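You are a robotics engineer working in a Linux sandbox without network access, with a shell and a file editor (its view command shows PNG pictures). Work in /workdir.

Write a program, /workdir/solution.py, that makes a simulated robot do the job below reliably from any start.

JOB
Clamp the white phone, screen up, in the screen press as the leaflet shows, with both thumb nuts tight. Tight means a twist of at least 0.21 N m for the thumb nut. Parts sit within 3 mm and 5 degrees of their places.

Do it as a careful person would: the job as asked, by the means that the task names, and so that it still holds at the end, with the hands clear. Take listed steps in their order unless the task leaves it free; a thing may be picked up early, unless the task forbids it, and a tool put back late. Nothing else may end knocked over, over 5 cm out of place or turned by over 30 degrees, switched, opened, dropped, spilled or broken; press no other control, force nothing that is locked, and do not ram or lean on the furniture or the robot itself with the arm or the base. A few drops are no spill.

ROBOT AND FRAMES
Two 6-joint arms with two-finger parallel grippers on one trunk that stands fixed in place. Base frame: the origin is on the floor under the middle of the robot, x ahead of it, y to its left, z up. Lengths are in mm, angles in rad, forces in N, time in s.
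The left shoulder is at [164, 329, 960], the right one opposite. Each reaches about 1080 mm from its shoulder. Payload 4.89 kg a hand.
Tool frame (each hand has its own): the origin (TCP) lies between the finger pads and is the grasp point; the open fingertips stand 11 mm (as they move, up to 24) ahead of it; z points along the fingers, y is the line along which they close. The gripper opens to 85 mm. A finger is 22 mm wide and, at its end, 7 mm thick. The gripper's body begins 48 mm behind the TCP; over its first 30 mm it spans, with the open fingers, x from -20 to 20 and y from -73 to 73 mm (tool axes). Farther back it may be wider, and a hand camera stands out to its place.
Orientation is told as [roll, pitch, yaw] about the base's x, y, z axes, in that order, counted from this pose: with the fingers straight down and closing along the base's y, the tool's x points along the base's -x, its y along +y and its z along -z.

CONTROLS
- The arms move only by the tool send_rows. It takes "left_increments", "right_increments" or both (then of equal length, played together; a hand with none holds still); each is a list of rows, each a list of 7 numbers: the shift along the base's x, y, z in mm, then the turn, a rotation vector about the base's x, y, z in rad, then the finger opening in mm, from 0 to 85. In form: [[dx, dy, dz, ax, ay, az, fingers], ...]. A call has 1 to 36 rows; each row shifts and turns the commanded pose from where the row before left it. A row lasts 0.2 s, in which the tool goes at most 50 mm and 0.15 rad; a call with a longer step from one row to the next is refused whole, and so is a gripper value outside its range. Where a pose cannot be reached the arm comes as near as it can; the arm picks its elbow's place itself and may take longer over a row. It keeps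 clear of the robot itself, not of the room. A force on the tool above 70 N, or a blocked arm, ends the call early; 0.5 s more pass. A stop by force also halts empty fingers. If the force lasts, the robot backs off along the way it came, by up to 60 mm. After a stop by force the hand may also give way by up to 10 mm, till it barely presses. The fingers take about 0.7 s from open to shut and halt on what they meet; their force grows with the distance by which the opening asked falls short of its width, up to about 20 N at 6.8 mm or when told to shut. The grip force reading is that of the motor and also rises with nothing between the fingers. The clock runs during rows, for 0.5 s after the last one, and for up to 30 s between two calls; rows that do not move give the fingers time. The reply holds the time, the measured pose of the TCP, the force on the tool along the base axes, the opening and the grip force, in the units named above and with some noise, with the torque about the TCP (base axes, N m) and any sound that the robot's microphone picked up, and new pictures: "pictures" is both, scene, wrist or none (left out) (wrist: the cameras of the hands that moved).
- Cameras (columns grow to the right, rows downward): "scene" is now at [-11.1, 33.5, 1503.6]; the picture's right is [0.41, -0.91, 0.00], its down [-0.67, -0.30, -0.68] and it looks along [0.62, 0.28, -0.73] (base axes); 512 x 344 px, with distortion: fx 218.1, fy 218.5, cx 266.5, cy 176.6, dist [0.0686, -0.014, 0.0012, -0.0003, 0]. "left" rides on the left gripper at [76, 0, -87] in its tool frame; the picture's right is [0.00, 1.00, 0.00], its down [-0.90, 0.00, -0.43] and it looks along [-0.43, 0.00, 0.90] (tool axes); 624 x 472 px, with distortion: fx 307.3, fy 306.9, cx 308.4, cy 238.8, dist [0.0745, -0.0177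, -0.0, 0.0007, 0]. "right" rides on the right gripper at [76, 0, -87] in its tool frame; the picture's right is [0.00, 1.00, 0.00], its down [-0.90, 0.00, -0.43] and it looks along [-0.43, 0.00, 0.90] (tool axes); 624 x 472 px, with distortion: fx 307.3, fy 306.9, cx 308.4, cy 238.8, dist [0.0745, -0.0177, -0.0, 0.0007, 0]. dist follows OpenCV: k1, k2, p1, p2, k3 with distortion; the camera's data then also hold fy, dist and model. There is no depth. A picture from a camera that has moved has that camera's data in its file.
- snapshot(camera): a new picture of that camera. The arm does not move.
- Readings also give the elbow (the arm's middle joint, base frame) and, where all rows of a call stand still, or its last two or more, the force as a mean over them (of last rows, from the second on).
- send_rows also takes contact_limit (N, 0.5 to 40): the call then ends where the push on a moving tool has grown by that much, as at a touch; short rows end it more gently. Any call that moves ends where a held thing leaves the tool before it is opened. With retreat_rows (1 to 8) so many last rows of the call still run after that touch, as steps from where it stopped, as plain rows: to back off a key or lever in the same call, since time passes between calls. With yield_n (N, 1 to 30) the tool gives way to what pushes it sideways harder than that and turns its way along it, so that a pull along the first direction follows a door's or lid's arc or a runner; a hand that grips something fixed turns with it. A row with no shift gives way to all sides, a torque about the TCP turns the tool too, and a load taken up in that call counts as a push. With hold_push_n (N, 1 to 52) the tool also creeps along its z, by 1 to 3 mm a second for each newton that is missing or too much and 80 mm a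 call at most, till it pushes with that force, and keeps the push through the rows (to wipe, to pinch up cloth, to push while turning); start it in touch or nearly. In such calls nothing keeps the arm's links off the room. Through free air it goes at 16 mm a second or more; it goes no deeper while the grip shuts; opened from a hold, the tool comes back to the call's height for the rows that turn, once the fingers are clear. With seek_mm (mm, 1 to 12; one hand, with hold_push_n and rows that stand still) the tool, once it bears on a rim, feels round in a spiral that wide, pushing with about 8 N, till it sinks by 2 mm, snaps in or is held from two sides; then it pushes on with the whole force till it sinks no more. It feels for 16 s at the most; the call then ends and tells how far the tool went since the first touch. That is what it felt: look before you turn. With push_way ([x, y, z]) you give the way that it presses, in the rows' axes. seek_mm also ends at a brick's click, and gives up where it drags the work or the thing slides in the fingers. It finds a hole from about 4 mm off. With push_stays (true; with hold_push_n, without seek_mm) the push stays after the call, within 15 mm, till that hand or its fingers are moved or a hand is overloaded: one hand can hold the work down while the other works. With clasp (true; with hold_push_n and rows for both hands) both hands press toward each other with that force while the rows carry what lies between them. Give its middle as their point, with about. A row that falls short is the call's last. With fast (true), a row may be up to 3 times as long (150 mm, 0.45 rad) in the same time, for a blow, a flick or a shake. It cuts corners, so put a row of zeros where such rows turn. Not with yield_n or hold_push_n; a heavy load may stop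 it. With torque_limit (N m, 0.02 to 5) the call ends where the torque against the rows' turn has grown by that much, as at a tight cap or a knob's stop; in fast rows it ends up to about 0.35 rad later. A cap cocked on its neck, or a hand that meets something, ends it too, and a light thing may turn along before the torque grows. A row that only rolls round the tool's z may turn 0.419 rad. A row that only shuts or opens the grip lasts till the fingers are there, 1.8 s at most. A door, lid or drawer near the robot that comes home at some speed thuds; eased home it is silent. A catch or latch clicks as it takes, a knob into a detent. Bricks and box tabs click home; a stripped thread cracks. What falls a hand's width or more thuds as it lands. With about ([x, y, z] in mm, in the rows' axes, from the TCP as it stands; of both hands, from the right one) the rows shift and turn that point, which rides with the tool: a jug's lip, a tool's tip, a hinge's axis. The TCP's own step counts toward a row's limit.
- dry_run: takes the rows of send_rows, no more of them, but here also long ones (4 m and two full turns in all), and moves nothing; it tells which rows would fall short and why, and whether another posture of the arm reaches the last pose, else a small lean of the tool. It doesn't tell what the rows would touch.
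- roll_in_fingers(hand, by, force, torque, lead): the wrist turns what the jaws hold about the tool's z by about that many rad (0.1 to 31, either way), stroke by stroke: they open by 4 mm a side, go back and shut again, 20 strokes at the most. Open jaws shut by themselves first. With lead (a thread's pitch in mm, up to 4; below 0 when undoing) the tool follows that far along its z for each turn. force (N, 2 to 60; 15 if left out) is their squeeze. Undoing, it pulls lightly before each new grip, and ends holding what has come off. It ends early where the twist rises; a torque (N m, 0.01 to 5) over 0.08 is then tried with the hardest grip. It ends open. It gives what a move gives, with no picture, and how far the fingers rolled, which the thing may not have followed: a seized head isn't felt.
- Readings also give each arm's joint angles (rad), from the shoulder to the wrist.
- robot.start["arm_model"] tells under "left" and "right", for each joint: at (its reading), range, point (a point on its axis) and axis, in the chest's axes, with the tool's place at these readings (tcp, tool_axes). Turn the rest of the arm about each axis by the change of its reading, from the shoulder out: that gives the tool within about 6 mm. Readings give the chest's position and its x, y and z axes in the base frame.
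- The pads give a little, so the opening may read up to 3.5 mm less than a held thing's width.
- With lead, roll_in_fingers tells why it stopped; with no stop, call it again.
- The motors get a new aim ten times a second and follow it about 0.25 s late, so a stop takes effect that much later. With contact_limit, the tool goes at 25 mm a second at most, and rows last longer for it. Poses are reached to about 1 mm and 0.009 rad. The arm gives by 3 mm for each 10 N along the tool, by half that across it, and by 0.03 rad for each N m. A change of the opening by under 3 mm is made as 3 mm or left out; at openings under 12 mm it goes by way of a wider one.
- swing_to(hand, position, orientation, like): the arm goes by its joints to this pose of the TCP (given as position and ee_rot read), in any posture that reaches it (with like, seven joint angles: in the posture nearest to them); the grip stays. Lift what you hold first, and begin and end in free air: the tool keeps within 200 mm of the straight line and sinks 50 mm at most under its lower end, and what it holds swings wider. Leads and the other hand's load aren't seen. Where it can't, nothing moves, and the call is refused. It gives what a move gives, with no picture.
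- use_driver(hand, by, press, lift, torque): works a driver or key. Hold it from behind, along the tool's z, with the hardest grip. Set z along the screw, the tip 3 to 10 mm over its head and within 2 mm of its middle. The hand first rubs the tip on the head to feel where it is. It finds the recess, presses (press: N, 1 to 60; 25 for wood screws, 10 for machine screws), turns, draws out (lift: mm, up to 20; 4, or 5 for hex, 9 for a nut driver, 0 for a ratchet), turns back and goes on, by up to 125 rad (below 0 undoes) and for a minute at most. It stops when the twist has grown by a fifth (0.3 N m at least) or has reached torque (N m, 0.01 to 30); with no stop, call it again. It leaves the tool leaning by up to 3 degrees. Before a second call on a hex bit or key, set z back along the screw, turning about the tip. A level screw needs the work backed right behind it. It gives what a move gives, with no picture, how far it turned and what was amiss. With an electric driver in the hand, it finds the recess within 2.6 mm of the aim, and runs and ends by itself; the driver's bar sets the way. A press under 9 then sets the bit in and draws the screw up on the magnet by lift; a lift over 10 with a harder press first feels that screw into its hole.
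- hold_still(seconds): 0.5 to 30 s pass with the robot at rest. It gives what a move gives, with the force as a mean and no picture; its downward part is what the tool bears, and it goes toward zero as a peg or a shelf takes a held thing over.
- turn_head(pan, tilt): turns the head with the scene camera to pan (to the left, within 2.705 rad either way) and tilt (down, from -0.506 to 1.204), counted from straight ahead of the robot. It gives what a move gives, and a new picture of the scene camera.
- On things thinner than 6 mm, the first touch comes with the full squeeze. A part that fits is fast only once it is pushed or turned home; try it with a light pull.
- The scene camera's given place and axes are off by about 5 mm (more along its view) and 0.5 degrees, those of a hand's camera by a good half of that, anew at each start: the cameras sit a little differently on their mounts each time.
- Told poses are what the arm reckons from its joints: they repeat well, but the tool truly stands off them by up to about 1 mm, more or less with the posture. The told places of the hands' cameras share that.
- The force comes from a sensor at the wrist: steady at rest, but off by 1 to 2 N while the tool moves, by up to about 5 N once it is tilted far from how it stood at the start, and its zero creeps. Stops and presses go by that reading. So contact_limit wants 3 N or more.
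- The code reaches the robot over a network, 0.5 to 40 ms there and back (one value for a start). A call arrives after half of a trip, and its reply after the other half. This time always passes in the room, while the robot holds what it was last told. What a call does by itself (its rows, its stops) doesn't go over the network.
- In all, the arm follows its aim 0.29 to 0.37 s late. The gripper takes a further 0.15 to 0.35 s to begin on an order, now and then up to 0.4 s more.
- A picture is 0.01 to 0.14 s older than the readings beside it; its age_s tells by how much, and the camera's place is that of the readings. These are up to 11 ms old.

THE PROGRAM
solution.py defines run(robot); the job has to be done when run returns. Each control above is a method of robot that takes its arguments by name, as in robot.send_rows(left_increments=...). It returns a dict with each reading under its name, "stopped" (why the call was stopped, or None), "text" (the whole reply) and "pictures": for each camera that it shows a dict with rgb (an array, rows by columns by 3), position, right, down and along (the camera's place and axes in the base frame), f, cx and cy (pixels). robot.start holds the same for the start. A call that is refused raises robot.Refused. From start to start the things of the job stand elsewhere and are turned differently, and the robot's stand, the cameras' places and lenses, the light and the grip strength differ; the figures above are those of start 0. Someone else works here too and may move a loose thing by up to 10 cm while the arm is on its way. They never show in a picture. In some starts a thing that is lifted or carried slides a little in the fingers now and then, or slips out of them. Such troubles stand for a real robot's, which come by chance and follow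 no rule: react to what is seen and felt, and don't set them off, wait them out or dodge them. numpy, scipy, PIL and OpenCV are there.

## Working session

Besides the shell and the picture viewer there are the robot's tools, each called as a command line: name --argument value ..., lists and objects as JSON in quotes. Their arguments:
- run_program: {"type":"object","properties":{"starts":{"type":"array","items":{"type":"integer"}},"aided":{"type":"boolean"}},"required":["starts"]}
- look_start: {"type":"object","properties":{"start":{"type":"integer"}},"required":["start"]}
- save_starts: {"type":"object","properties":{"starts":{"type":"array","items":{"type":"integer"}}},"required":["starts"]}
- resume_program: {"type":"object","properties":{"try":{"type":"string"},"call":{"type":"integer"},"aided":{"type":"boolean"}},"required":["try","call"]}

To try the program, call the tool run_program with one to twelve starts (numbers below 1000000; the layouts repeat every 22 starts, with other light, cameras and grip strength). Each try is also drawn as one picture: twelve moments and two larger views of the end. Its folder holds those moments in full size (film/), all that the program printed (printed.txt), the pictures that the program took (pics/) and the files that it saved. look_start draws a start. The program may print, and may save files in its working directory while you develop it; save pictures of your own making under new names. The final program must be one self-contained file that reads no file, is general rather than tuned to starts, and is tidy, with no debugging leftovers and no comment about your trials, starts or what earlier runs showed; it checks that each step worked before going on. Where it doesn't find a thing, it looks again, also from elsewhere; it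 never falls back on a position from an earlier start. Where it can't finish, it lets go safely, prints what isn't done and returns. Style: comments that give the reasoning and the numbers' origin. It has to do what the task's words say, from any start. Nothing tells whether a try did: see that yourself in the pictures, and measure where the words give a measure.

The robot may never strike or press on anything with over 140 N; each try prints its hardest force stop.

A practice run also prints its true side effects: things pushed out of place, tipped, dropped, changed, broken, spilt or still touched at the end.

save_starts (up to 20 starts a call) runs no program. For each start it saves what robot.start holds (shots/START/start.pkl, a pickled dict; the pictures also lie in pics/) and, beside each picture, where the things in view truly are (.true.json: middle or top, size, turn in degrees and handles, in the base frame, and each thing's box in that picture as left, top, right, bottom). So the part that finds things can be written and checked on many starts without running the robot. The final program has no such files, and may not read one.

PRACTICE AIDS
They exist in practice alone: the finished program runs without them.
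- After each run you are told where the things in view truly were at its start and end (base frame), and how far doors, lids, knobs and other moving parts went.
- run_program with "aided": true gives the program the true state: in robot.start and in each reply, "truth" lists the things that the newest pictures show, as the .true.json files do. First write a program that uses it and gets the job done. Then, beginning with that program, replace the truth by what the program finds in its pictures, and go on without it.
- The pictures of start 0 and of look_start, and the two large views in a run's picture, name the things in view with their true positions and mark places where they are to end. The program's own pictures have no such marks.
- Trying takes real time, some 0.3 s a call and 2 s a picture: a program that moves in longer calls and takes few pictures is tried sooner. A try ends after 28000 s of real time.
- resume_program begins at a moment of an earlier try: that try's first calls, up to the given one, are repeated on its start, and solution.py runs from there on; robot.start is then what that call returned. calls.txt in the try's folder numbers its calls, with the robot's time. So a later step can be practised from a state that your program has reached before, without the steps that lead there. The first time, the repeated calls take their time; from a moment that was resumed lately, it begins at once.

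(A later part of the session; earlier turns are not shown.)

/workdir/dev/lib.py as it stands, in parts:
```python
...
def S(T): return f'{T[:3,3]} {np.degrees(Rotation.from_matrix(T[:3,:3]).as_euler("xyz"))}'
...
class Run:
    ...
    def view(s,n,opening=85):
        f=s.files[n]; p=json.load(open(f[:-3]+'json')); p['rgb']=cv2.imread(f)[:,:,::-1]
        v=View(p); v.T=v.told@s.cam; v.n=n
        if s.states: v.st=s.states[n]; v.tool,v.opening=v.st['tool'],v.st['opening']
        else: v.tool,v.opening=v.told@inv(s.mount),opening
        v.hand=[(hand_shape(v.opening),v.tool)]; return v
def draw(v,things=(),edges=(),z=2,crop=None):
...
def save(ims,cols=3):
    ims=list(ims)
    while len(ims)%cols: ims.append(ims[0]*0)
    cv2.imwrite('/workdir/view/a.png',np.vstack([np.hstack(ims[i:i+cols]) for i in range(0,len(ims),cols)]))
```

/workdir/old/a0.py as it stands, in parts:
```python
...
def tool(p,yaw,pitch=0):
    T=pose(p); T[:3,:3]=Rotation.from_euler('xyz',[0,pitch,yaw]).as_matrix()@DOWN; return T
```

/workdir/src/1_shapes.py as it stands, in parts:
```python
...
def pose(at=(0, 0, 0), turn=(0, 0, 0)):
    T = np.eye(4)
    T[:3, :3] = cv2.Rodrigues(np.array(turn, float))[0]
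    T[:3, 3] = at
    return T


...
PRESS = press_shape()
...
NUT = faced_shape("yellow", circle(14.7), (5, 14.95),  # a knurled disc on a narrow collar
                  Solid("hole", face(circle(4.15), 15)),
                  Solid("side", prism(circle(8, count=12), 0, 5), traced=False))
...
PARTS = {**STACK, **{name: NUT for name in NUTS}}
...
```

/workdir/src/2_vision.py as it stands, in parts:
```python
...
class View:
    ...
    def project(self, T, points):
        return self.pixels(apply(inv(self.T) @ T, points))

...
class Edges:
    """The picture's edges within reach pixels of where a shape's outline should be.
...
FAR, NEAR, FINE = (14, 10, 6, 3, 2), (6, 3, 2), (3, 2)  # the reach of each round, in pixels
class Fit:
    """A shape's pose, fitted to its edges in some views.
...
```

```bash
cd /workdir && ls runs | tail -20; grep -n -B8 -A6 "fell short" runs/017_start2/log.txt | cut -c1-330 | head -80
```

```text
014_start10
015_start10
016_start0
016_start1
016_start11
016_start14
016_start4
016_start7
017_start12
017_start13
017_start15
017_start17
017_start18
017_start2
017_start21
017_start3
017_start5
017_start6
017_start8
017_start9
78- 297.2 #170     send_rows {'contact_limit': 7} ['stopped in row 4 (right .. as asked'] [867.8, -174.7, 837.6]  F [0.3, 0.3, 0.9] T [-0.06, 0.04, 0.01] 28.4
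79- 297.2 #171 measure_held slid [1.22 0.19 0.89] [-0.1 -2.5  0. ] at [-89.02  -0.28  71.75] [ -0.   -1.2 -15.5] m 0.98
80- 304.6 #174 set_in ('first thumb nut',) done 
81- 304.6 #174 mount ('first thumb nut',) done False
82- 311.6 #177 locate first thumb nut [ 868.01 -174.51  809.87] [ -0.   -0.  -90.1] local [-90.04   0.02  70.24] [-0. -0.  0.]
83- 322.9 #182     send_rows {'contact_limit': 8} [] [868.7, -175.0, 836.4]  F [0.7, -0.3, 0.3] T [0.04, 0.11, 0.0] 42.9
84- 390.1 #184     roll_in_fingers {'lead': 1.25, 'by': 31} ['fingers rolled: 19.548', 'strokes: 7'] [867.7, -175.3, 833.6] [-0.003, 0.001, -2.548] F [0.6, 0.2, -0.2] T [-0.02, 0.08, 0.01] 43.6
85- 391.1 #185     hold_still {'seconds': 0.5} [] [867.7, -175.3, 833.6] [-0.003, 0.001, -2.548] F [0.5, 0.2, -0.1] T [-0.02, 0.06, 0.0] 43.6
86: 392.5 #186 !! run_down the arm fell short
87- 395.2 #188 recover () done 
88- 406.2 #192 locate first thumb nut [ 868.01 -174.51  805.85] [ -0.   -0.  -90.1] local [-90.05   0.02  66.22] [-0. -0.  0.]
89- 419.2 #198     send_rows {'contact_limit': 8} [] [867.4, -174.2, 832.2]  F [0.2, 0.0, 0.6] T [0.02, 0.03, 0.03] 41.9
90- 475.5 #202     roll_in_fingers {'lead': 1.25, 'by': np.float64(14.664821031955547)} ['fingers rolled: 14.661', 'strokes: 6'] [867.9, -174.8, 830.1] [0.0, -0.012, -0.799] F [0.2, 0.1, 0.3] T [0.02, 0.03, -0.01] 41.9
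91- 476.5 #203     hold_still {'seconds': 0.5} [] [867.9, -174.8, 830.1] [0.0, -0.012, -0.799] F [0.3, 0.1, 0.5] T [0.01, 0.03, 0.0] 41.9
92- 477.9 #204 run_down ('first thumb nut',) done 
--
131- 590.1 #292     send_rows {'contact_limit': 7} ['stopped in row 4 (right .. as asked'] [867.9, -355.0, 836.2]  F [0.6, 0.2, 0.5] T [-0.02, 0.05, 0.03] 28.4
132- 590.1 #293 measure_held slid [0.89 0.12 1.36] [-0.1 -2.4  0. ] at [91.07 -0.04 71.69] [ -0.2  -1.2 -15.5] m 0.97
133- 597.7 #296 set_in ('second thumb nut',) done 
134- 597.7 #296 mount ('second thumb nut',) done False
135- 604.6 #299 locate second thumb nut [ 867.81 -354.53  810.09] [ -0.   -0.  -90.1] local [89.97  0.04 70.44] [-0. -0.  0.]
136- 617.0 #305     send_rows {'contact_limit': 8} [] [867.5, -354.6, 836.6]  F [0.1, 0.0, 0.2] T [0.03, 0.0, 0.03] 42.2
137- 682.8 #306     roll_in_fingers {'lead': 1.25, 'by': 31} ['fingers rolled: 19.722', 'strokes: 7'] [867.4, -355.1, 833.0] [-0.002, 0.006, -2.707] F [0.0, -0.1, 0.1] T [0.05, 0.0, 0.01] 41.9
138- 683.9 #307     hold_still {'seconds': 0.5} [] [867.5, -355.1, 833.0] [-0.002, 0.006, -2.707] F [0.3, 0.0, 0.1] T [0.05, 0.04, 0.02] 41.9
139: 685.3 #308 !! run_down the arm fell short
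140- 687.9 #310 recover () done 
141- 699.6 #314 locate second thumb nut [ 867.8  -354.52  806.51] [ -0.   -0.  -90.1] local [89.97  0.04 66.86] [-0. -0.  0.]
142- 711.2 #319     send_rows {'contact_limit': 8} [] [867.7, -354.6, 834.2]  F [0.6, 0.0, 0.4] T [0.02, 0.1, 0.03] 42.2
143- 793.2 #321     roll_in_fingers {'lead': 1.25, 'by': np.float64(17.874188034389295)} ['fingers rolled: 17.087', 'strokes: 9', 'stopped: it turns too hard, or the strokes slip, at about 0.37 N m'] [868.5, -354.7, 829.4] [0.002, -0.005, -0.051] F [0.5, -0.2, -0.6] T [0.05, 0.07, 0.02] 41.2
144- 794.2 #322     hold_still {'seconds': 0.5} [] [868.5, -354.7, 829.4] [0.002, -0.005, -0.051] F [0.8, -0.3, -0.6] T [0.06, 0.11, 0.02] 41.2
145- 795.7 #323 run_down ('second thumb nut',) done 
```

```bash
cd /workdir && grep -n -B32 -A3 "does not go in" runs/017_start2/log.txt | cut -c1-260 | head -50; echo; grep -n -B22 -A3 "does not go in" runs/017_start18/log.txt | cut -c1-260 | head -56
```

```text
88- 406.2 #192 locate first thumb nut [ 868.01 -174.51  805.85] [ -0.   -0.  -90.1] local [-90.05   0.02  66.22] [-0. -0.  0.]
89- 419.2 #198     send_rows {'contact_limit': 8} [] [867.4, -174.2, 832.2]  F [0.2, 0.0, 0.6] T [0.02, 0.03, 0.03] 41.9
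90- 475.5 #202     roll_in_fingers {'lead': 1.25, 'by': np.float64(14.664821031955547)} ['fingers rolled: 14.661', 'strokes: 6'] [867.9, -174.8, 830.1] [0.0, -0.012, -0.799] F [0.2, 0.1, 0.3] T [0.02, 0.03, -0.01] 41.9
91- 476.5 #203     hold_still {'seconds': 0.5} [] [867.9, -174.8, 830.1] [0.0, -0.012, -0.799] F [0.3, 0.1, 0.5] T [0.01, 0.03, 0.0] 41.9
92- 477.9 #204 run_down ('first thumb nut',) done 
93- 477.9 #204 mount ('first thumb nut',) done False
94- 484.1 #207 locate first thumb nut [ 867.98 -174.41  803.13] [ -0.   -0.  -90.1] local [-90.14  -0.01  63.5 ] [-0. -0.  0.]
95- 484.1 #207 mount ('first thumb nut',) done True
96- 488.2 #209 locate second thumb nut [653.83 -67.36 740.2 ] [  0.4   0.  -90.1] local [-196.94 -214.28    0.56] [0.4 0.  0. ]
97- 497.1 #215     send_rows {'contact_limit': 8} [] [654.3, -67.2, 766.2]  F [0.9, -0.1, 0.3] T [0.03, 0.12, 0.01] 41.2
98- 500.1 #218 measure_held slid [ 0.52 -0.22  0.24] [-0.1 -0.8  0. ] at [-197.02 -215.49   32.85] [ -0.1  -0.8 -75. ] m 0.98
99- 500.1 #218 pick second thumb nut exact=True grasp [-0.7   0.13 26.36] [  0.3  -0.  180. ] open 28.7 slack 234 side 366
100- 505.6 #220 measure_held slid [0.45 0.07 0.76] [-0.1 -1.1  0. ] at [89.86  0.01 86.14] [ -0.1  -0.5 -15.8] m 0.95
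101- 509.2 #223     send_rows {'contact_limit': 7} [] [868.4, -354.0, 841.4]  F [0.5, -0.3, -0.4] T [0.07, 0.05, 0.02] 28.7
102- 509.2 #224 measure_held slid [0.42 0.22 1.27] [-0.1 -1.3  0. ] at [90.11  0.6  76.65] [ -0.   -0.2 -15.2] m 0.94
103- 510.5 #225     send_rows {'contact_limit': 7} ['stopped in row 4 (right .. as asked'] [868.4, -354.3, 837.1]  F [1.0, -0.4, 1.7] T [0.05, 0.12, 0.01] 28.4
104- 510.5 #226 measure_held slid [ 1.72 -0.26  1.01] [-0.  -2.5  0. ] at [91.52 -0.23 72.06] [  0.   -1.4 -15.3] m 0.96
105- 511.8 #228 measure_held slid [1.8  0.26 1.23] [-0.1 -2.7  0. ] at [91.74  0.05 77.38] [  0.   -1.6 -15.2] m 0.94
106- 514.5 #230     send_rows {'contact_limit': 7} ['stopped in row 4 (right .. as asked'] [868.4, -353.3, 839.4]  F [0.0, 0.3, 1.1] T [0.02, 0.02, 0.03] 28.4
107- 514.5 #231 measure_held slid [ 2.01 -0.04  1.47] [-0. -3.  0.] at [90.2   0.12 74.77] [  0.2  -0.3 -15.7] m 0.96
108- 515.8 #233 measure_held slid [2.19 0.11 1.63] [-0.  -3.2  0. ] at [90.42  0.22 76.71] [  0.1  -0.5 -15.7] m 0.97
109- 521.1 #238     send_rows {'contact_limit': 7} ['stopped in row 3 (right .. as asked'] [868.2, -353.6, 839.6]  F [0.3, -0.5, 0.4] T [0.11, 0.08, 0.01] 28.4
110- 521.1 #239 measure_held slid [2.17 0.27 1.43] [-0.1 -3.5  0. ] at [90.52  0.24 74.91] [  0.1  -0.3 -15.7] m 0.95
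111- 522.4 #241 measure_held slid [2.02 0.01 1.6 ] [-0.  -3.5  0. ] at [90.31  0.23 76.78] [  0.2  -0.3 -15.7] m 0.98
112- 529.7 #248     send_rows {'contact_limit': 7} ['stopped in row 3 (right .. as asked'] [868.8, -352.8, 839.4]  F [0.1, 0.0, 0.4] T [0.03, 0.01, 0.03] 28.4
113- 529.7 #249 measure_held slid [2.13 0.18 1.63] [-0.1 -3.8  0. ] at [89.38  0.66 74.89] [ -0.3   0.  -15.8] m 0.96
114- 531.0 #251 measure_held slid [2.29 0.12 1.66] [-0.1 -3.9  0. ] at [89.62  0.36 76.82] [ -0.3  -0.1 -15.8] m 0.97
115- 533.2 #253     send_rows {'contact_limit': 7} ['stopped in row 3 (right .. as asked'] [868.5, -353.6, 839.3]  F [-0.1, 0.1, 0.8] T [0.02, 0.01, -0.01] 28.4
116- 533.2 #254 measure_held slid [2.33 0.04 1.65] [-0.  -4.2  0. ] at [90.34  0.17 74.8 ] [ -0.3  -0.4 -15.8] m 0.96
117- 534.5 #256 measure_held slid [2.19 0.45 1.61] [-0.1 -4.2  0. ] at [90.21  0.3  76.67] [ -0.3  -0.4 -15.8] m 0.97
118- 538.8 #260     send_rows {'contact_limit': 7} ['stopped in row 3 (right .. as asked'] [867.4, -353.4, 839.2]  F [0.0, 0.2, 0.7] T [0.01, 0.03, 0.01] 28.4
119- 538.8 #261 measure_held slid [1.79 0.19 1.58] [-0.1 -4.5  0. ] at [89.55 -0.38 74.66] [  0.2  -0.3 -15.7] m 0.94
120: 540.1 #262 !! set_in the second thumb nut does not go in
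121- 549.2 #266     send_rows {'contact_limit': 8} [] [854.3, -408.0, 766.3]  F [-0.7, -0.2, 4.5] T [0.06, 0.07, 0.02] 28.4
122- 552.3 #268 put_aside () done 
123- 552.3 #268 recover () done 

97- 392.0 #216 pick first thumb nut exact=True grasp [-0.01  0.11 27.54] [  0.2  -0.1 180. ] open 26.9 slack 249 side 34
98- 397.4 #218 measure_held slid [ 2.78  0.32 -0.27] [-0.1 -3.4  0. ] at [-87.36   0.36  84.87] [ -0.1  -2.5 -15.6] m 0.98
99- 398.9 #220 measure_held slid [ 2.47  0.11 -0.64] [-0.  -3.1  0. ] at [-90.23   0.03  84.95] [ -0.2   0.4 -15.6] m 0.99
100- 401.5 #222     send_rows {'contact_limit': 7} [] [868.9, -123.7, 845.2]  F [0.2, 0.1, 1.5] T [-0.04, 0.02, -0.01] 26.9
101- 401.5 #223 measure_held slid [ 1.84  0.01 -0.76] [-0.  -2.8  0. ] at [-90.6    0.38  76.16] [ -0.1   0.2 -15.6] m 0.97
102- 402.8 #224     send_rows {'contact_limit': 7} ['stopped in row 3 (right .. as asked'] [868.8, -123.7, 844.7]  F [-0.1, 0.0, 0.8] T [0.02, 0.02, -0.01] 26.9
103- 402.8 #225 measure_held slid [ 2.03  0.05 -0.83] [-0.  -4.6  0. ] at [-90.43   0.21  75.59] [ -0.2  -1.6 -15.5] m 0.97
104- 404.1 #227 measure_held slid [ 1.81  0.25 -0.98] [-0.1 -4.7  0. ] at [-90.4    0.37  77.45] [ -0.2  -1.7 -15.5] m 0.98
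105- 409.7 #232     send_rows {'contact_limit': 7} ['stopped in row 4 (right .. as asked'] [868.4, -124.5, 844.7]  F [-0.2, -0.1, 0.6] T [0.03, 0.0, 0.0] 26.9
106- 409.7 #233 measure_held slid [ 2.21  0.41 -1.31] [-0.1 -5.9  0. ] at [-90.04   0.57  75.1 ] [  0.3  -1.4 -15.6] m 0.96
107- 411.0 #235 measure_held slid [ 1.98 -0.03 -1.41] [-0.  -5.7  0. ] at [-90.19   0.32  76.91] [  0.3  -1.2 -15.6] m 0.96
108- 414.5 #238     send_rows {'contact_limit': 7} ['stopped in row 3 (right .. as asked'] [868.3, -126.6, 844.7]  F [0.5, 0.0, 1.2] T [-0.04, 0.09, 0.0] 26.9
109- 414.5 #239 measure_held slid [ 1.15  0.3  -1.57] [-0.1 -5.6  0. ] at [-89.67   0.78  74.95] [  0.2   0.2 -15.6] m 0.94
110- 415.8 #241 measure_held slid [ 1.19  0.31 -1.76] [-0.1 -5.7  0. ] at [-89.75   0.78  76.65] [  0.1   0.1 -15.6] m 0.95
111- 418.2 #243     send_rows {'contact_limit': 7} ['stopped in row 4 (right .. as asked'] [867.9, -124.8, 844.7]  F [0.6, 0.5, 1.0] T [-0.02, 0.09, 0.0] 26.9
112- 418.2 #244 measure_held slid [ 1.84  0.27 -1.83] [-0.1 -6.1  0. ] at [-90.84   0.17  74.62] [  0.2  -0.3 -15.6] m 0.93
113- 419.6 #246 measure_held slid [ 1.49  0.15 -1.81] [-0.1 -6.   0. ] at [-90.91   0.16  76.38] [  0.2  -0.2 -15.6] m 0.95
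114- 425.1 #251     send_rows {'contact_limit': 7} ['stopped in row 4 (right .. as asked'] [869.4, -126.2, 844.5]  F [0.4, 0.1, 1.1] T [0.0, 0.03, -0.01] 26.9
115- 425.1 #252 measure_held slid [ 1.55  0.17 -1.95] [-0.  -6.3  0. ] at [-89.76   1.66  74.33] [  0.2  -0.5 -15.6] m 0.96
116- 426.4 #254 measure_held slid [ 1.03  0.2  -2.04] [-0.1 -6.1  0. ] at [-90.25   1.53  76.69] [  0.2  -0.3 -15.6] m 0.94
117- 431.0 #258     send_rows {'contact_limit': 7} ['stopped in row 4 (right .. as asked'] [867.4, -127.3, 842.5]  F [0.1, -0.4, 2.0] T [0.0, 0.01, -0.01] 26.9
118- 431.0 #259 measure_held slid [ 1.63  0.59 -2.26] [-0.1 -7.7  0. ] at [-88.77   0.07  72.03] [  0.   -1.4 -15.6] m 0.94
119: 432.3 #260 !! set_in the first thumb nut does not go in
120- 441.4 #264     send_rows {'contact_limit': 8} ['stopped in row 13 (right.. as asked'] [866.3, -70.9, 772.7]  F [0.0, -0.3, 1.5] T [0.02, -0.02, 0.02] 26.9
121- 444.1 #266 put_aside () done 
122- 444.1 #266 recover () done 
--
126- 465.5 #279 pick first thumb nut exact=True grasp [ 0.05 -0.08 27.37] [  -0.2    0.1 -180. ] open 28.7 slack 45 side 318
127- 468.5 #281 measure_held slid [0.71 0.12 0.63] [ 0.1 -1.  -0. ] at [-88.89  -0.67  84.48] [ -0.1  -0.3 -15.5] m 0.94
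128- 471.1 #283     send_rows {'contact_limit': 7} [] [868.7, -123.8, 843.4]  F [0.1, -0.1, 0.3] T [-0.01, 0.02, -0.01] 28.7
129- 471.1 #284 measure_held slid [0.8  0.26 1.07] [ 0.1 -1.  -0. ] at [-90.35   0.55  76.42] [ -0.1  -0.4 -15.5] m 0.94
130- 472.6 #285     send_rows {'contact_limit': 7} ['stopped in row 4 (right .. as asked'] [868.4, -123.9, 839.1]  F [0.0, -0.1, 1.0] T [0.0, 0.04, -0.01] 26.9
131- 472.6 #286 measure_held slid [2.44 0.38 1.08] [-0.1 -2.5 -0. ] at [-88.64  -0.08  72.11] [ -0.2  -1.8 -15.5] m 0.97
132- 473.9 #288 measure_held slid [2.39 0.17 1.38] [-0.  -2.5 -0. ] at [-88.65  -0.17  77.21] [ -0.2  -1.8 -15.5] m 0.97
133- 476.5 #290     send_rows {'contact_limit': 7} ['stopped in row 4 (right .. as asked'] [868.6, -122.8, 841.4]  F [-0.3, -0.1, 1.4] T [-0.01, -0.06, 0.03] 26.9
134- 476.5 #291 measure_held slid [2.8  0.17 1.49] [ 0.  -2.8 -0. ] at [-90.14   0.02  74.76] [ -0.2  -0.5 -15.5] m 0.97
135- 477.8 #293 measure_held slid [2.71 0.12 1.77] [ 0.  -2.8 -0. ] at [-90.03   0.09  76.74] [ -0.2  -0.5 -15.5] m 0.97
136- 483.5 #298     send_rows {'contact_limit': 7} ['stopped in row 4 (right .. as asked'] [868.3, -124.5, 839.2]  F [0.7, -0.2, 1.2] T [-0.02, 0.07, 0.02] 26.9
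137- 483.5 #299 measure_held slid [3.07 0.22 1.35] [ 0.1 -4.7 -0. ] at [-88.37  -0.31  72.39] [ -0.2  -2.  -15.5] m 0.98
138- 484.8 #301 measure_held slid [2.98 0.41 1.4 ] [ 0.  -4.7 -0. ] at [-88.51   0.26  77.25] [ -0.1  -2.  -15.5] m 0.98
139- 487.2 #304 measure_held slid [2.84 0.4  1.36] [ 0.  -4.6 -0. ] at [-89.85   0.38  76.48] [ -0.3   0.1 -15.5] m 0.99
140- 489.6 #306     send_rows {'contact_limit': 7} ['stopped in row 4 (right .. as asked'] [868.1, -123.0, 841.4]  F [0.6, 0.2, 1.8] T [-0.06, 0.07, 0.0] 26.9
141- 489.6 #307 measure_held slid [2.88 0.44 1.62] [ 0.  -4.7 -0. ] at [-90.87   0.    74.84] [ -0.3   0.1 -15.5] m 0.99
142- 490.9 #309 measure_held slid [3.32 0.14 1.6 ] [ 0.1 -4.8 -0. ] at [-90.44  -0.31  76.78] [ -0.2  -0.  -15.5] m 0.99
143- 497.5 #315     send_rows {'contact_limit': 7} ['stopped in row 4 (right .. as asked'] [869.5, -123.2, 841.6]  F [0.5, -0.1, 1.2] T [0.01, 0.03, -0.01] 26.9
144- 497.5 #316 measure_held slid [3.39 0.2  1.67] [ 0. -5. -0.] at [-90.24   1.03  75.04] [ -0.3  -0.3 -15.5] m 1.00
145- 498.8 #318 measure_held slid [3.09 0.01 1.74] [ 0.1 -5.  -0. ] at [-90.38   0.93  76.84] [ -0.2  -0.2 -15.5] m 0.99
146- 505.3 #324     send_rows {'contact_limit': 7} ['stopped in row 4 (right .. as asked'] [867.4, -123.6, 841.6]  F [0.1, 0.0, 1.5] T [0.01, 0.05, -0.01] 26.9
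147- 505.3 #325 measure_held slid [3.58 0.24 1.7 ] [ 0. -5. -0.] at [-89.65  -1.08  75.05] [ -0.3  -0.3 -15.5] m 0.99
148: 506.6 #326 !! set_in the first thumb nut does not go in
149- 515.8 #330     send_rows {'contact_limit': 8} [] [866.4, -70.3, 768.9]  F [-1.4, -0.2, 4.7] T [-0.02, 0.02, 0.01] 26.9
150- 518.9 #332 put_aside () done 
151- 518.9 #332 recover () done 
--
163- 585.6 #367 pick first thumb nut exact=True grasp [-0.42  0.   26.68] [  0.   -0.1 179.9] open 26.9 slack 284 side 262
164- 590.2 #369 measure_held slid [0.52 0.08 1.05] [ 0.  -1.6  0. ] at [-89.83   0.39  85.49] [  0.2  -0.4 -15.5] m 0.94
```

```bash
cd /workdir && cat > dev/t11.py <<'E'
exec(open('/workdir/dev/lib.py').read())
r=Run('017_start2'); ims=[]
for n in (218,224,226,228,231,261):
    v=r.view(n); T=v.tool@v.st['as_picked']
    c=v.project(T,[(0,0,15)])[0]
    e=Edges(v,NUT,T,[],3)
    ims.append(draw(v,[(NUT,T)],[],z=5,crop=(258,225,358,325)))
    print(n,c)
save(ims,3)
E
python3 dev/t11.py
```

```text
218 [307.69 302.64]
224 [308.82 300.62]
226 [307.77 302.04]
228 [309.07 301.75]
231 [308.27 301.79]
261 [308.82 300.98]
```

View /workdir/view/a.png

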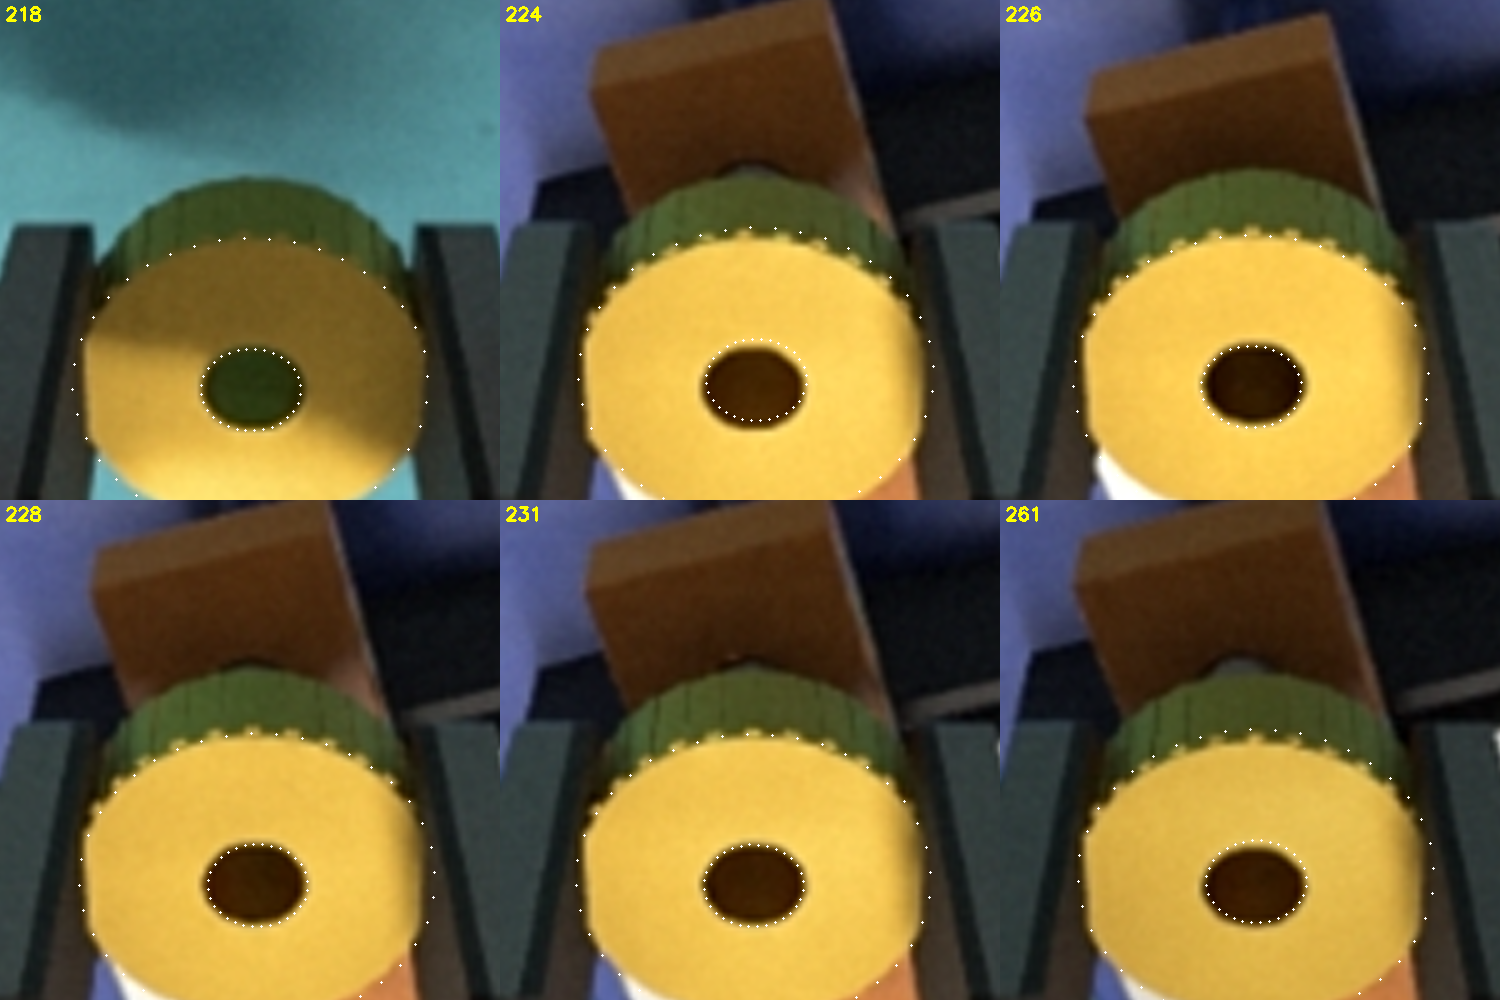

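```bash
cd /workdir && cat > dev/t12.py <<'E'
exec(open('/workdir/dev/lib.py').read())
r=Run('017_start2'); ims=[]
for n in r.snaps:
    if n<200 or n>300: continue
    v=r.view(n); M=inv(v.tool)@v.told
    print(n,S(M))
f=r.files[224]; print(open(f[:-3]+'json').read())
E
python3 dev/t12.py; grep -h "nut exact" -A9 runs/017_start{3,5,8,9,12,13,15}/log.txt | grep -v "send_rows" | cut -c1-150 | grep -E "pick|held"
```

```text
207 [ 75.83   0.31 -86.94] [-25.42   0.04  90.  ]
209 [ 76.03   0.38 -87.05] [-25.46  -0.08  89.95]
211 [ 76.23   0.57 -87.44] [-25.42  -0.01  90.01]
218 [ 76.17   0.41 -86.8 ] [-25.43  -0.01  90.02]
220 [ 75.67   0.09 -86.94] [-25.41  -0.06  89.94]
224 [ 75.49  -0.16 -87.15] [-25.46   0.07  90.03]
226 [ 76.04   0.32 -86.96] [-25.45  -0.    89.98]
228 [ 75.89  -0.11 -86.86] [-25.47  -0.01  90.06]
231 [ 76.02   0.18 -86.97] [-25.48   0.01  90.05]
233 [ 75.97  -0.01 -86.87] [-25.49   0.02  90.05]
239 [ 75.84  -0.08 -86.68] [-25.46  -0.04  90.04]
241 [ 75.7    0.17 -86.77] [-25.48  -0.02  90.04]
249 [ 75.77  -0.26 -86.89] [-25.44   0.06  89.95]
251 [ 75.8   -0.17 -86.79] [-25.45   0.04  89.95]
254 [ 75.92  -0.1  -86.9 ] [-25.44   0.06  89.95]
256 [ 75.81  -0.48 -86.9 ] [-25.44   0.03  89.96]
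261 [ 75.54  -0.04 -86.84] [-25.49   0.01  90.04]
271 [ 75.94   0.22 -86.83] [-25.5   -0.09  89.96]
273 [ 76.81   0.13 -86.94] [-25.54  -0.09  89.91]
281 [ 76.74   0.86 -86.92] [-25.49  -0.07  90.01]
283 [ 75.77  -0.36 -87.13] [-25.38   0.03  89.95]
289 [ 75.51  -0.19 -86.92] [-25.39   0.05  89.98]
293 [ 75.61  -0.05 -87.22] [-25.38   0.01  90.08]
299 [ 76.01   0.43 -87.09] [-25.49  -0.04  89.95]
{"position": [848.4, -428.5, 927.1], "right": [-0.9642, 0.265, 0.0042], "down": [0.2389, 0.8621, 0.4469], "along": [0.1149, 0.4319, -0.8946], "f": 307.3, "cx": 308.4, "cy": 238.8, "fy": 306.9, "dist": [0.0745, -0.0177, -0.0, 0.0007, 0], "model": "radial", "age_s": 0.107}
 274.0 #151 pick first thumb nut exact=True grasp [-0.42 -0.11 26.81] [  -0.2    0.2 -179.8] open 28.9 slack 27 side 159
 278.7 #153 measure_held slid [0.58 0.28 0.48] [-0.  -1.1 -0. ] at [-90.1    0.15  84.48] [ -0.1  -0.1 -15.7] m 0.93
 281.3 #156 measure_held slid [ 0.97 -0.14  0.62] [ 0.  -1.1 -0. ] at [-90.13   0.34  77.11] [ -0.1  -0.1 -15.7] m 0.94
 283.9 #159 measure_held slid [0.76 0.36 0.24] [-0.  -2.2 -0. ] at [-89.11  -0.61  71.54] [ -0.1  -1.3 -15.7] m 0.97
 488.6 #203 pick second thumb nut exact=True grasp [-0.26 -0.05 27.  ] [ -0.1   0.2 180. ] open 26.7 slack 34 side 18
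 493.9 #205 measure_held slid [1.23 0.03 1.09] [ 0.2 -0.7 -0. ] at [89.62  0.28 85.21] [  0.2   0.  -15.5] m 0.89
 496.5 #208 measure_held slid [ 1.79 -0.06  1.08] [ 0.2 -1.3 -0. ] at [91.13  0.15 76.58] [  0.2  -0.5 -15.5] m 0.89
 501.1 #213 measure_held slid [1.33 0.19 1.29] [ 0.1 -1.  -0. ] at [89.95  1.44 73.79] [  0.1   0.2 -15.5] m 0.91
 502.4 #215 measure_held slid [1.6  0.11 1.32] [ 0.1 -1.3 -0. ] at [90.19  1.39 76.82] [  0.1  -0.1 -15.5] m 0.91
 505.2 #218 measure_held slid [1.92 0.22 1.3 ] [ 0.  -2.3 -0. ] at [90.83  0.11 71.59] [  0.   -1.1 -15.5] m 0.92
 291.6 #169 pick first thumb nut exact=True grasp [ 0.18  0.   26.5 ] [  0.    0.  179.8] open 28.4 slack 258 side 134
 296.5 #171 measure_held slid [0.39 0.07 0.23] [ 0.  -1.1  0. ] at [-88.18  -0.4   88.9 ] [  0.2   0.  -15.4] m 0.92
 300.2 #175 measure_held slid [ 0.51 -0.01  0.11] [ 0.1 -1.2  0. ] at [-90.4    0.29  76.28] [  0.2  -0.1 -15.4] m 0.92
 301.8 #177 measure_held slid [ 1.72  0.09 -0.2 ] [-0.  -2.4  0. ] at [-89.21  -0.25  71.44] [  0.1  -1.3 -15.5] m 0.97
 498.6 #219 pick second thumb nut exact=True grasp [ 0.38  0.   26.63] [   0.    -0.2 -179.9] open 27.5 slack 54 side 140
 503.6 #221 measure_held slid [ 1.34 -0.02  1.48] [ 0.1 -1.2 -0. ] at [90.81 -1.11 85.89] [ -0.2   0.1 -15.7] m 0.96
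 508.2 #226 measure_held slid [1.75 0.02 1.65] [ 0.1 -1.3 -0. ] at [90.32  0.25 76.05] [ -0.2  -0.1 -15.7] m 0.95
 509.5 #228 measure_held slid [2.63 0.02 1.09] [ 0.  -2.7 -0. ] at [90.9   0.02 71.57] [ -0.3  -1.4 -15.7] m 0.98
 276.2 #151 pick first thumb nut exact=True grasp [-0.03  0.06 27.77] [   0.1   -0.1 -180. ] open 28.5 slack 254 side 3
 281.8 #153 measure_held slid [ 1.56 -0.18  0.78] [ 0.  -1.2  0. ] at [-90.53  -2.43  83.31] [  0.   -0.2 -15.7] m 0.98
 284.5 #156 measure_held slid [1.61 0.12 1.06] [-0.  -1.4  0. ] at [-89.19  -0.36  76.39] [ -0.   -0.3 -15.7] m 0.97
 286.2 #158 measure_held slid [1.78 0.04 0.61] [-0.  -2.3  0. ] at [-88.86  -0.18  71.73] [ -0.   -1.2 -15.7] m 0.96
 500.4 #203 pick second thumb nut exact=True grasp [-0.09  0.14 26.93] [   0.3    0.1 -179.9] open 26.7 slack 315 side 128
 505.1 #205 measure_held slid [0.96 0.17 0.45] [-0.  -1.2  0. ] at [90.46 -2.26 85.22] [ -0.4  -0.3 -15.6] m 0.97
 507.9 #208 measure_held slid [0.7  0.01 0.58] [-0. -1.  0.] at [90.39  0.2  76.15] [  0.2   0.  -15.6] m 0.95
 278.9 #155 pick first thumb nut exact=False grasp [ 3.81 -0.04 27.42] [  -0.1  -15.  -179.8] open 26.9 slack 24 side 328
 304.9 #171 measure_held slid [0.38 0.66 0.61] [-0. -1.  0.] at [-152.9    47.82   32.76] [ -0.  -1. -75.] m 0.99
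 304.9 #171 pick first thumb nut exact=True grasp [ 0.23  0.01 27.38] [   0.    -0.2 -179.6] open 26.9 slack 30 side 338
 309.5 #173 measure_held slid [ 0.9  -0.01  0.85] [ 0. -1.  0.] at [-88.72   2.01  84.97] [  0.    0.  -15.9] m 0.98
 313.4 #177 measure_held slid [ 0.97 -0.02  1.18] [ 0.  -1.1  0. ] at [-90.15  -0.22  76.6 ] [  0.   -0.  -15.9] m 0.97
 314.8 #179 measure_held slid [1.16 0.07 1.01] [ 0.  -1.9  0. ] at [-89.04  -0.21  71.83] [  0.   -1.1 -15.9] m 0.98
 517.4 #223 pick second thumb nut exact=False grasp [ 1.58  0.13 25.71] [  0.3  -4.7 179.8] open 28.5 slack 19 side 161
 542.4 #239 measure_held slid [0.34 0.48 0.25] [ 0.  -0.9 -0. ] at [47.99 80.85 32.58] [  0.   -0.9 -90. ] m 1.00
 542.4 #239 pick second thumb nut exact=True grasp [ 0.25  0.09 27.16] [  0.2   0.4 180. ] open 28.5 slack 30 side 159
 547.5 #241 measure_held slid [0.94 0.08 0.69] [ 0.1 -0.7  0. ] at [90.45 -0.64 86.  ] [  0.1  -0.  -15.4] m 0.96
 552.1 #246 measure_held slid [ 0.86 -0.05  0.93] [ 0.1 -0.8  0. ] at [90.55  0.71 76.34] [  0.2  -0.1 -15.4] m 0.97
 553.8 #248 measure_held slid [1.05 0.09 0.61] [-0.  -1.7  0. ] at [90.86  0.05 71.42] [ -0.1  -1.  -15.4] m 0.96
 284.4 #161 pick first thumb nut exact=True grasp [-0.54  0.03 26.63] [   0.1   -0.1 -180. ] open 28.9 slack 200 side 200
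 289.1 #163 measure_held slid [1.29 0.48 1.  ] [-0.1 -1.3  0. ] at [-89.91   0.02  81.84] [ -0.1  -0.5 -15.7] m 0.96
 292.8 #167 measure_held slid [1.38 0.66 0.88] [-0.1 -1.3  0. ] at [-89.89   0.21  76.  ] [ -0.2  -0.1 -15.6] m 0.98
 294.3 #169 measure_held slid [1.93 0.56 0.61] [-0.1 -2.3  0. ] at [-89.     0.13  71.42] [ -0.3  -1.1 -15.7] m 0.95
 505.9 #216 pick second thumb nut exact=False grasp [ 1.18  0.05 25.04] [   0.1   -5.1 -179.9] open 26.9 slack 25 side 267
 509.7 #217 !! travel stopped in row 14 (right hand): the held thing left the tool; the commanded pose is now the measured one
 527.6 #230 measure_held slid [0.86 0.05 0.52] [ 0.1 -0.4 -0. ] at [-156.    -53.38   32.01] [  0.1  -0.4 -90. ] m 0.98
 527.6 #230 pick second thumb nut exact=True grasp [ 0.12 -0.05 27.1 ] [  -0.1   -0.  -179.9] open 26.9 slack 86 side 330
 533.4 #232 measure_held slid [1.09 0.72 0.92] [-0.  -0.7 -0. ] at [90.28  0.32 85.18] [ -0.2  -0.7 -15.9] m 0.96
 536.8 #236 measure_held slid [1.73 0.24 1.14] [ 0.1 -1.1 -0. ] at [90.35  0.05 75.88] [  0.2  -0.3 -15.9] m 0.94
 271.0 #148 pick first thumb nut exact=True grasp [-0.24  0.08 26.92] [  0.2  -0.1 179.9] open 26.8 slack 14 side 168
 275.6 #150 measure_held slid [2.4  0.11 0.56] [-0.1 -1.   0. ] at [-89.3    0.86  87.36] [ -0.2  -0.3 -15.5] m 0.97
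 278.5 #153 measure_held slid [2.79 0.43 0.71] [-0.1 -1.1  0. ] at [-89.47  -0.81  75.79] [  0.2   0.  -15.5] m 0.98
 279.9 #155 measure_held slid [3.14 0.3  1.02] [-0.1 -2.6  0. ] at [-88.74  -0.93  72.  ] [  0.2  -1.5 -15.5] m 0.97
 488.3 #198 pick second thumb nut exact=True grasp [ 0.1  -0.05 26.65] [ -0.1  -0.1 179.9] open 28.3 slack 5 side 108
 493.1 #200 measure_held slid [1.77 0.31 0.59] [ 0.1 -1.1 -0. ] at [91.28 -0.17 85.56] [ -0.   -0.2 -15.4] m 0.91
 496.8 #204 measure_held slid [2.08 0.16 0.9 ] [ 0.1 -1.3 -0. ] at [90.35 -0.56 76.87] [  0.1  -0.4 -15.4] m 0.91
 500.5 #208 measure_held slid [2.54 0.18 0.7 ] [ 0.  -2.2 -0. ] at [91.02 -0.51 71.45] [ -0.2  -0.9 -15.4] m 0.93
 277.6 #156 pick first thumb nut exact=True grasp [-0.75  0.06 26.7 ] [   0.1    0.2 -179.9] open 28.1 slack 197 side 318
 282.8 #158 measure_held slid [ 0.25 -0.21  0.68] [-0.2 -0.7  0. ] at [-88.83   0.59  85.11] [ -0.2  -0.5 -15.5] m 0.99
 285.4 #161 measure_held slid [0.21 0.06 0.83] [-0.2 -0.8  0. ] at [-89.96  -0.04  76.35] [  0.2  -0.1 -15.5] m 0.97
 488.9 #211 pick second thumb nut exact=True grasp [-0.7   0.06 26.44] [  0.1   0.1 179.8] open 28.9 slack 549 side 477
 494.9 #213 measure_held slid [ 0.39 -0.3   0.82] [ 0.1 -1.5  0. ] at [90.48  0.33 85.98] [ -0.   -0.8 -15.8] m 0.97
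 497.6 #216 measure_held slid [0.31 0.16 0.68] [ 0.  -1.4  0. ] at [90.38  0.64 76.23] [ -0.1  -0.2 -15.2] m 0.94
 498.9 #218 measure_held slid [0.51 0.15 0.11] [-0.  -1.9  0. ] at [90.66  0.17 71.06] [ -0.3  -0.9 -15.2] m 0.99
```

```bash
cd /workdir && cat > dev/t13.py <<'E'
exec(open('/workdir/dev/lib.py').read())
# which pose is better: told camera pose or previous tool reading
for name in ('017_start2','017_start18','017_start15','017_start9'):
    r=Run(name); A=[];B=[];Ms=[]
    vs=[r.view(n) for n in r.snaps]
    vs=[v for v in vs if v.st['held'] and norm((inv(r.frame)@v.tool)[:2,3])<100]
    M=[inv(v.tool)@v.told for v in vs]; m=pose(np.mean([x[:3,3] for x in M],0),Rotation.from_matrix([x[:3,:3] for x in M]).mean().as_rotvec())
    for v in vs:
        things=[(PARTS[k],T) for k,T in v.st['seated'].items()]+[(PARTS[v.st['held']],v.tool@v.st['in_hand'])]
        f=Fit([v],PRESS,r.frame,things,np.array([3,3,0.01,1e-4,1e-4,1e-4]),NEAR)
        if f.share<0.15: continue
        a=(inv(r.frame)@f.T)[:3,3]; b=(inv(r.frame)@v.tool@m@inv(v.told)@f.T)[:3,3]
        A.append(a);B.append(b)
        if name=='017_start2': print(v.n,v.st['held'],a,b,round(f.share,2),round(f.match,2))
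    print(name,len(A),np.std(np.diff(A,axis=0),0),np.std(np.diff(B,axis=0),0))
E
python3 dev/t13.py
```

```text
31 green pad [-0.    0.14 -0.  ] [-0.05  0.19  0.12] 0.35 0.99
37 green pad [ 0.17  0.11 -0.  ] [-0.07  0.2   0.11] 0.45 0.93
66 phone [-0.2   0.34 -0.  ] [ 0.64  0.05 -0.14] 0.4 0.99
69 phone [-0.33  0.07 -0.  ] [0.31 0.17 0.16] 0.45 0.89
91 red pad [ 0.21  0.48 -0.  ] [ 0.21  0.01 -0.  ] 0.41 0.88
95 red pad [ 0.25  0.02 -0.  ] [ 0.01  0.15 -0.01] 0.44 0.89
115 pressure plate [0.16 0.17 0.  ] [ 0.31 -0.2  -0.29] 0.44 0.8
118 pressure plate [0.07 0.1  0.  ] [ 0.34 -0.15 -0.26] 0.45 0.86
139 bridge bar [-0.11  0.02  0.  ] [ 0.68 -0.02 -0.21] 0.41 0.94
145 bridge bar [-0.25  0.12  0.  ] [ 0.44 -0.02 -0.22] 0.4 0.96
166 first thumb nut [ 0.01 -0.02  0.  ] [ 0.18 -0.02 -0.12] 0.26 0.99
169 first thumb nut [-0.1  -0.26  0.  ] [ 0.21 -0.16 -0.05] 0.24 0.93
171 first thumb nut [ 0.   -0.12 -0.  ] [ 0.26 -0.33  0.04] 0.23 0.95
220 second thumb nut [0.12 0.12 0.  ] [0.26 0.21 0.14] 0.37 0.88
224 second thumb nut [-0.16  0.31  0.  ] [ 0.3   0.22 -0.25] 0.32 0.92
226 second thumb nut [ 0.24 -0.05  0.  ] [0.24 0.41 0.  ] 0.32 0.92
228 second thumb nut [0.26 0.21 0.  ] [ 0.34 -0.04  0.04] 0.33 0.91
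231 second thumb nut [ 0.1  -0.07  0.  ] [ 0.18  0.07 -0.11] 0.34 0.91
233 second thumb nut [0.15 0.1  0.  ] [ 0.26  0.08 -0.04] 0.35 0.94
239 second thumb nut [0.18 0.19 0.  ] [ 0.26 -0.09  0.26] 0.35 0.92
241 second thumb nut [-0.09  0.15  0.  ] [0.26 0.13 0.09] 0.35 0.94
249 second thumb nut [0.1  0.29 0.  ] [0.25 0.38 0.05] 0.37 0.91
251 second thumb nut [0.22 0.04 0.  ] [0.38 0.17 0.14] 0.36 0.94
254 second thumb nut [0.11 0.1  0.  ] [0.14 0.4  0.07] 0.35 0.92
256 second thumb nut [-0.02  0.29  0.  ] [0.   0.08 0.07] 0.36 0.92
261 second thumb nut [-0.09  0.31  0.  ] [ 0.42  0.09 -0.04] 0.37 0.91
283 second thumb nut [0.2  0.21 0.  ] [0.08 0.18 0.01] 0.38 0.88
289 second thumb nut [0.11 0.15 0.  ] [0.33 0.17 0.19] 0.32 0.9
293 second thumb nut [0.21 0.19 0.  ] [ 0.27 -0.02 -0.06] 0.31 0.93
017_start2 29 [0.2  0.21 0.  ] [0.23 0.21 0.17]
017_start18 60 [0.29 0.17 0.  ] [0.48 0.21 0.2 ]
017_start15 16 [0.32 0.17 0.  ] [0.31 0.32 0.24]
017_start9 17 [0.33 0.18 0.  ] [0.44 0.2  0.34]
```

```bash
cd /workdir && ls runs/00*/ | head -60; find runs -name "calls.pkl" | head -3; head -20 runs/017_start2/calls.txt
```

```text
runs/002_start1/:
pics

runs/004_start10/:
calls.txt
film
film.png
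leaf.pkl
leaf0.pkl
leaf1.pkl
leaf2.pkl
leaf3.pkl
leaf4.pkl
leaf5.pkl
pics
printed.txt
solution.py
top.pkl

runs/005_start10/:
bar0.pkl
bar1.pkl
calls.txt
film
film.png
leaf0.pkl
leaf1.pkl
nut0.pkl
nut1.pkl
p0.pkl
p1.pkl
p10.pkl
p11.pkl
p12.pkl
p2.pkl
p3.pkl
p4.pkl
p5.pkl
p6.pkl
p7.pkl
p8.pkl
p9.pkl
phone0.pkl
phone1.pkl
pics
plate0.pkl
plate1.pkl
printed.txt
solution.py
stud0.pkl
stud1.pkl

runs/006_start10/:
after0.pkl
after1.pkl
after2.pkl
after3.pkl
after4.pkl
calls.txt
film
1 5.3 s send_rows
2 11.6 s send_rows
3 11.6 s snapshot
4 16.4 s send_rows
5 16.4 s snapshot
6 23.4 s send_rows
7 23.4 s snapshot
8 26.5 s send_rows
9 26.6 s snapshot
10 34.3 s send_rows
11 34.3 s snapshot
12 37.4 s send_rows
13 37.5 s snapshot
14 48.4 s send_rows
15 48.5 s snapshot
16 54.2 s send_rows
17 54.3 s snapshot
18 58.6 s send_rows
19 58.7 s snapshot
20 64.5 s send_rows
```

```bash
cd /workdir && python3 -c "
import pickle
d=pickle.load(open('runs/005_start10/p0.pkl','rb')); print(type(d)); 
print({k:(v if k not in ('pictures','rgb') else type(v)) for k,v in d.items()} if isinstance(d,dict) else [type(x) for x in d])
"; grep -n "snapshot" -B3 -A6 runs/005_start10/solution.py | head -60; grep -h "snapshot" runs/017_start2/log.txt | head -3
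```

```text
<class 'dict'>
{'stopped': None, 'text': 'taken', 'taken': '', 'pictures': <class 'dict'>}
20-        s.p=p; s.R=R; s.g=g
21-        return o
22-    def snap(s,name):
23:        o=s.r.snapshot(camera=s.h)
24-        pickle.dump(o,open(name+'.pkl','wb')); return o
25-    def rep(s,tag=''):
26-        o=s.last; h=s.h
27-        print(tag,o['clock'],o[h+'_position'],o[h+'_ee_rot'],'F',o[h+'_force'],'T',o[h+'_ft_torque'],'open',o[h+'_opening'],o[h+'_finger_force'],o['stopped'])
28-def run(robot):
29-    a=Arm(robot,'right')
```

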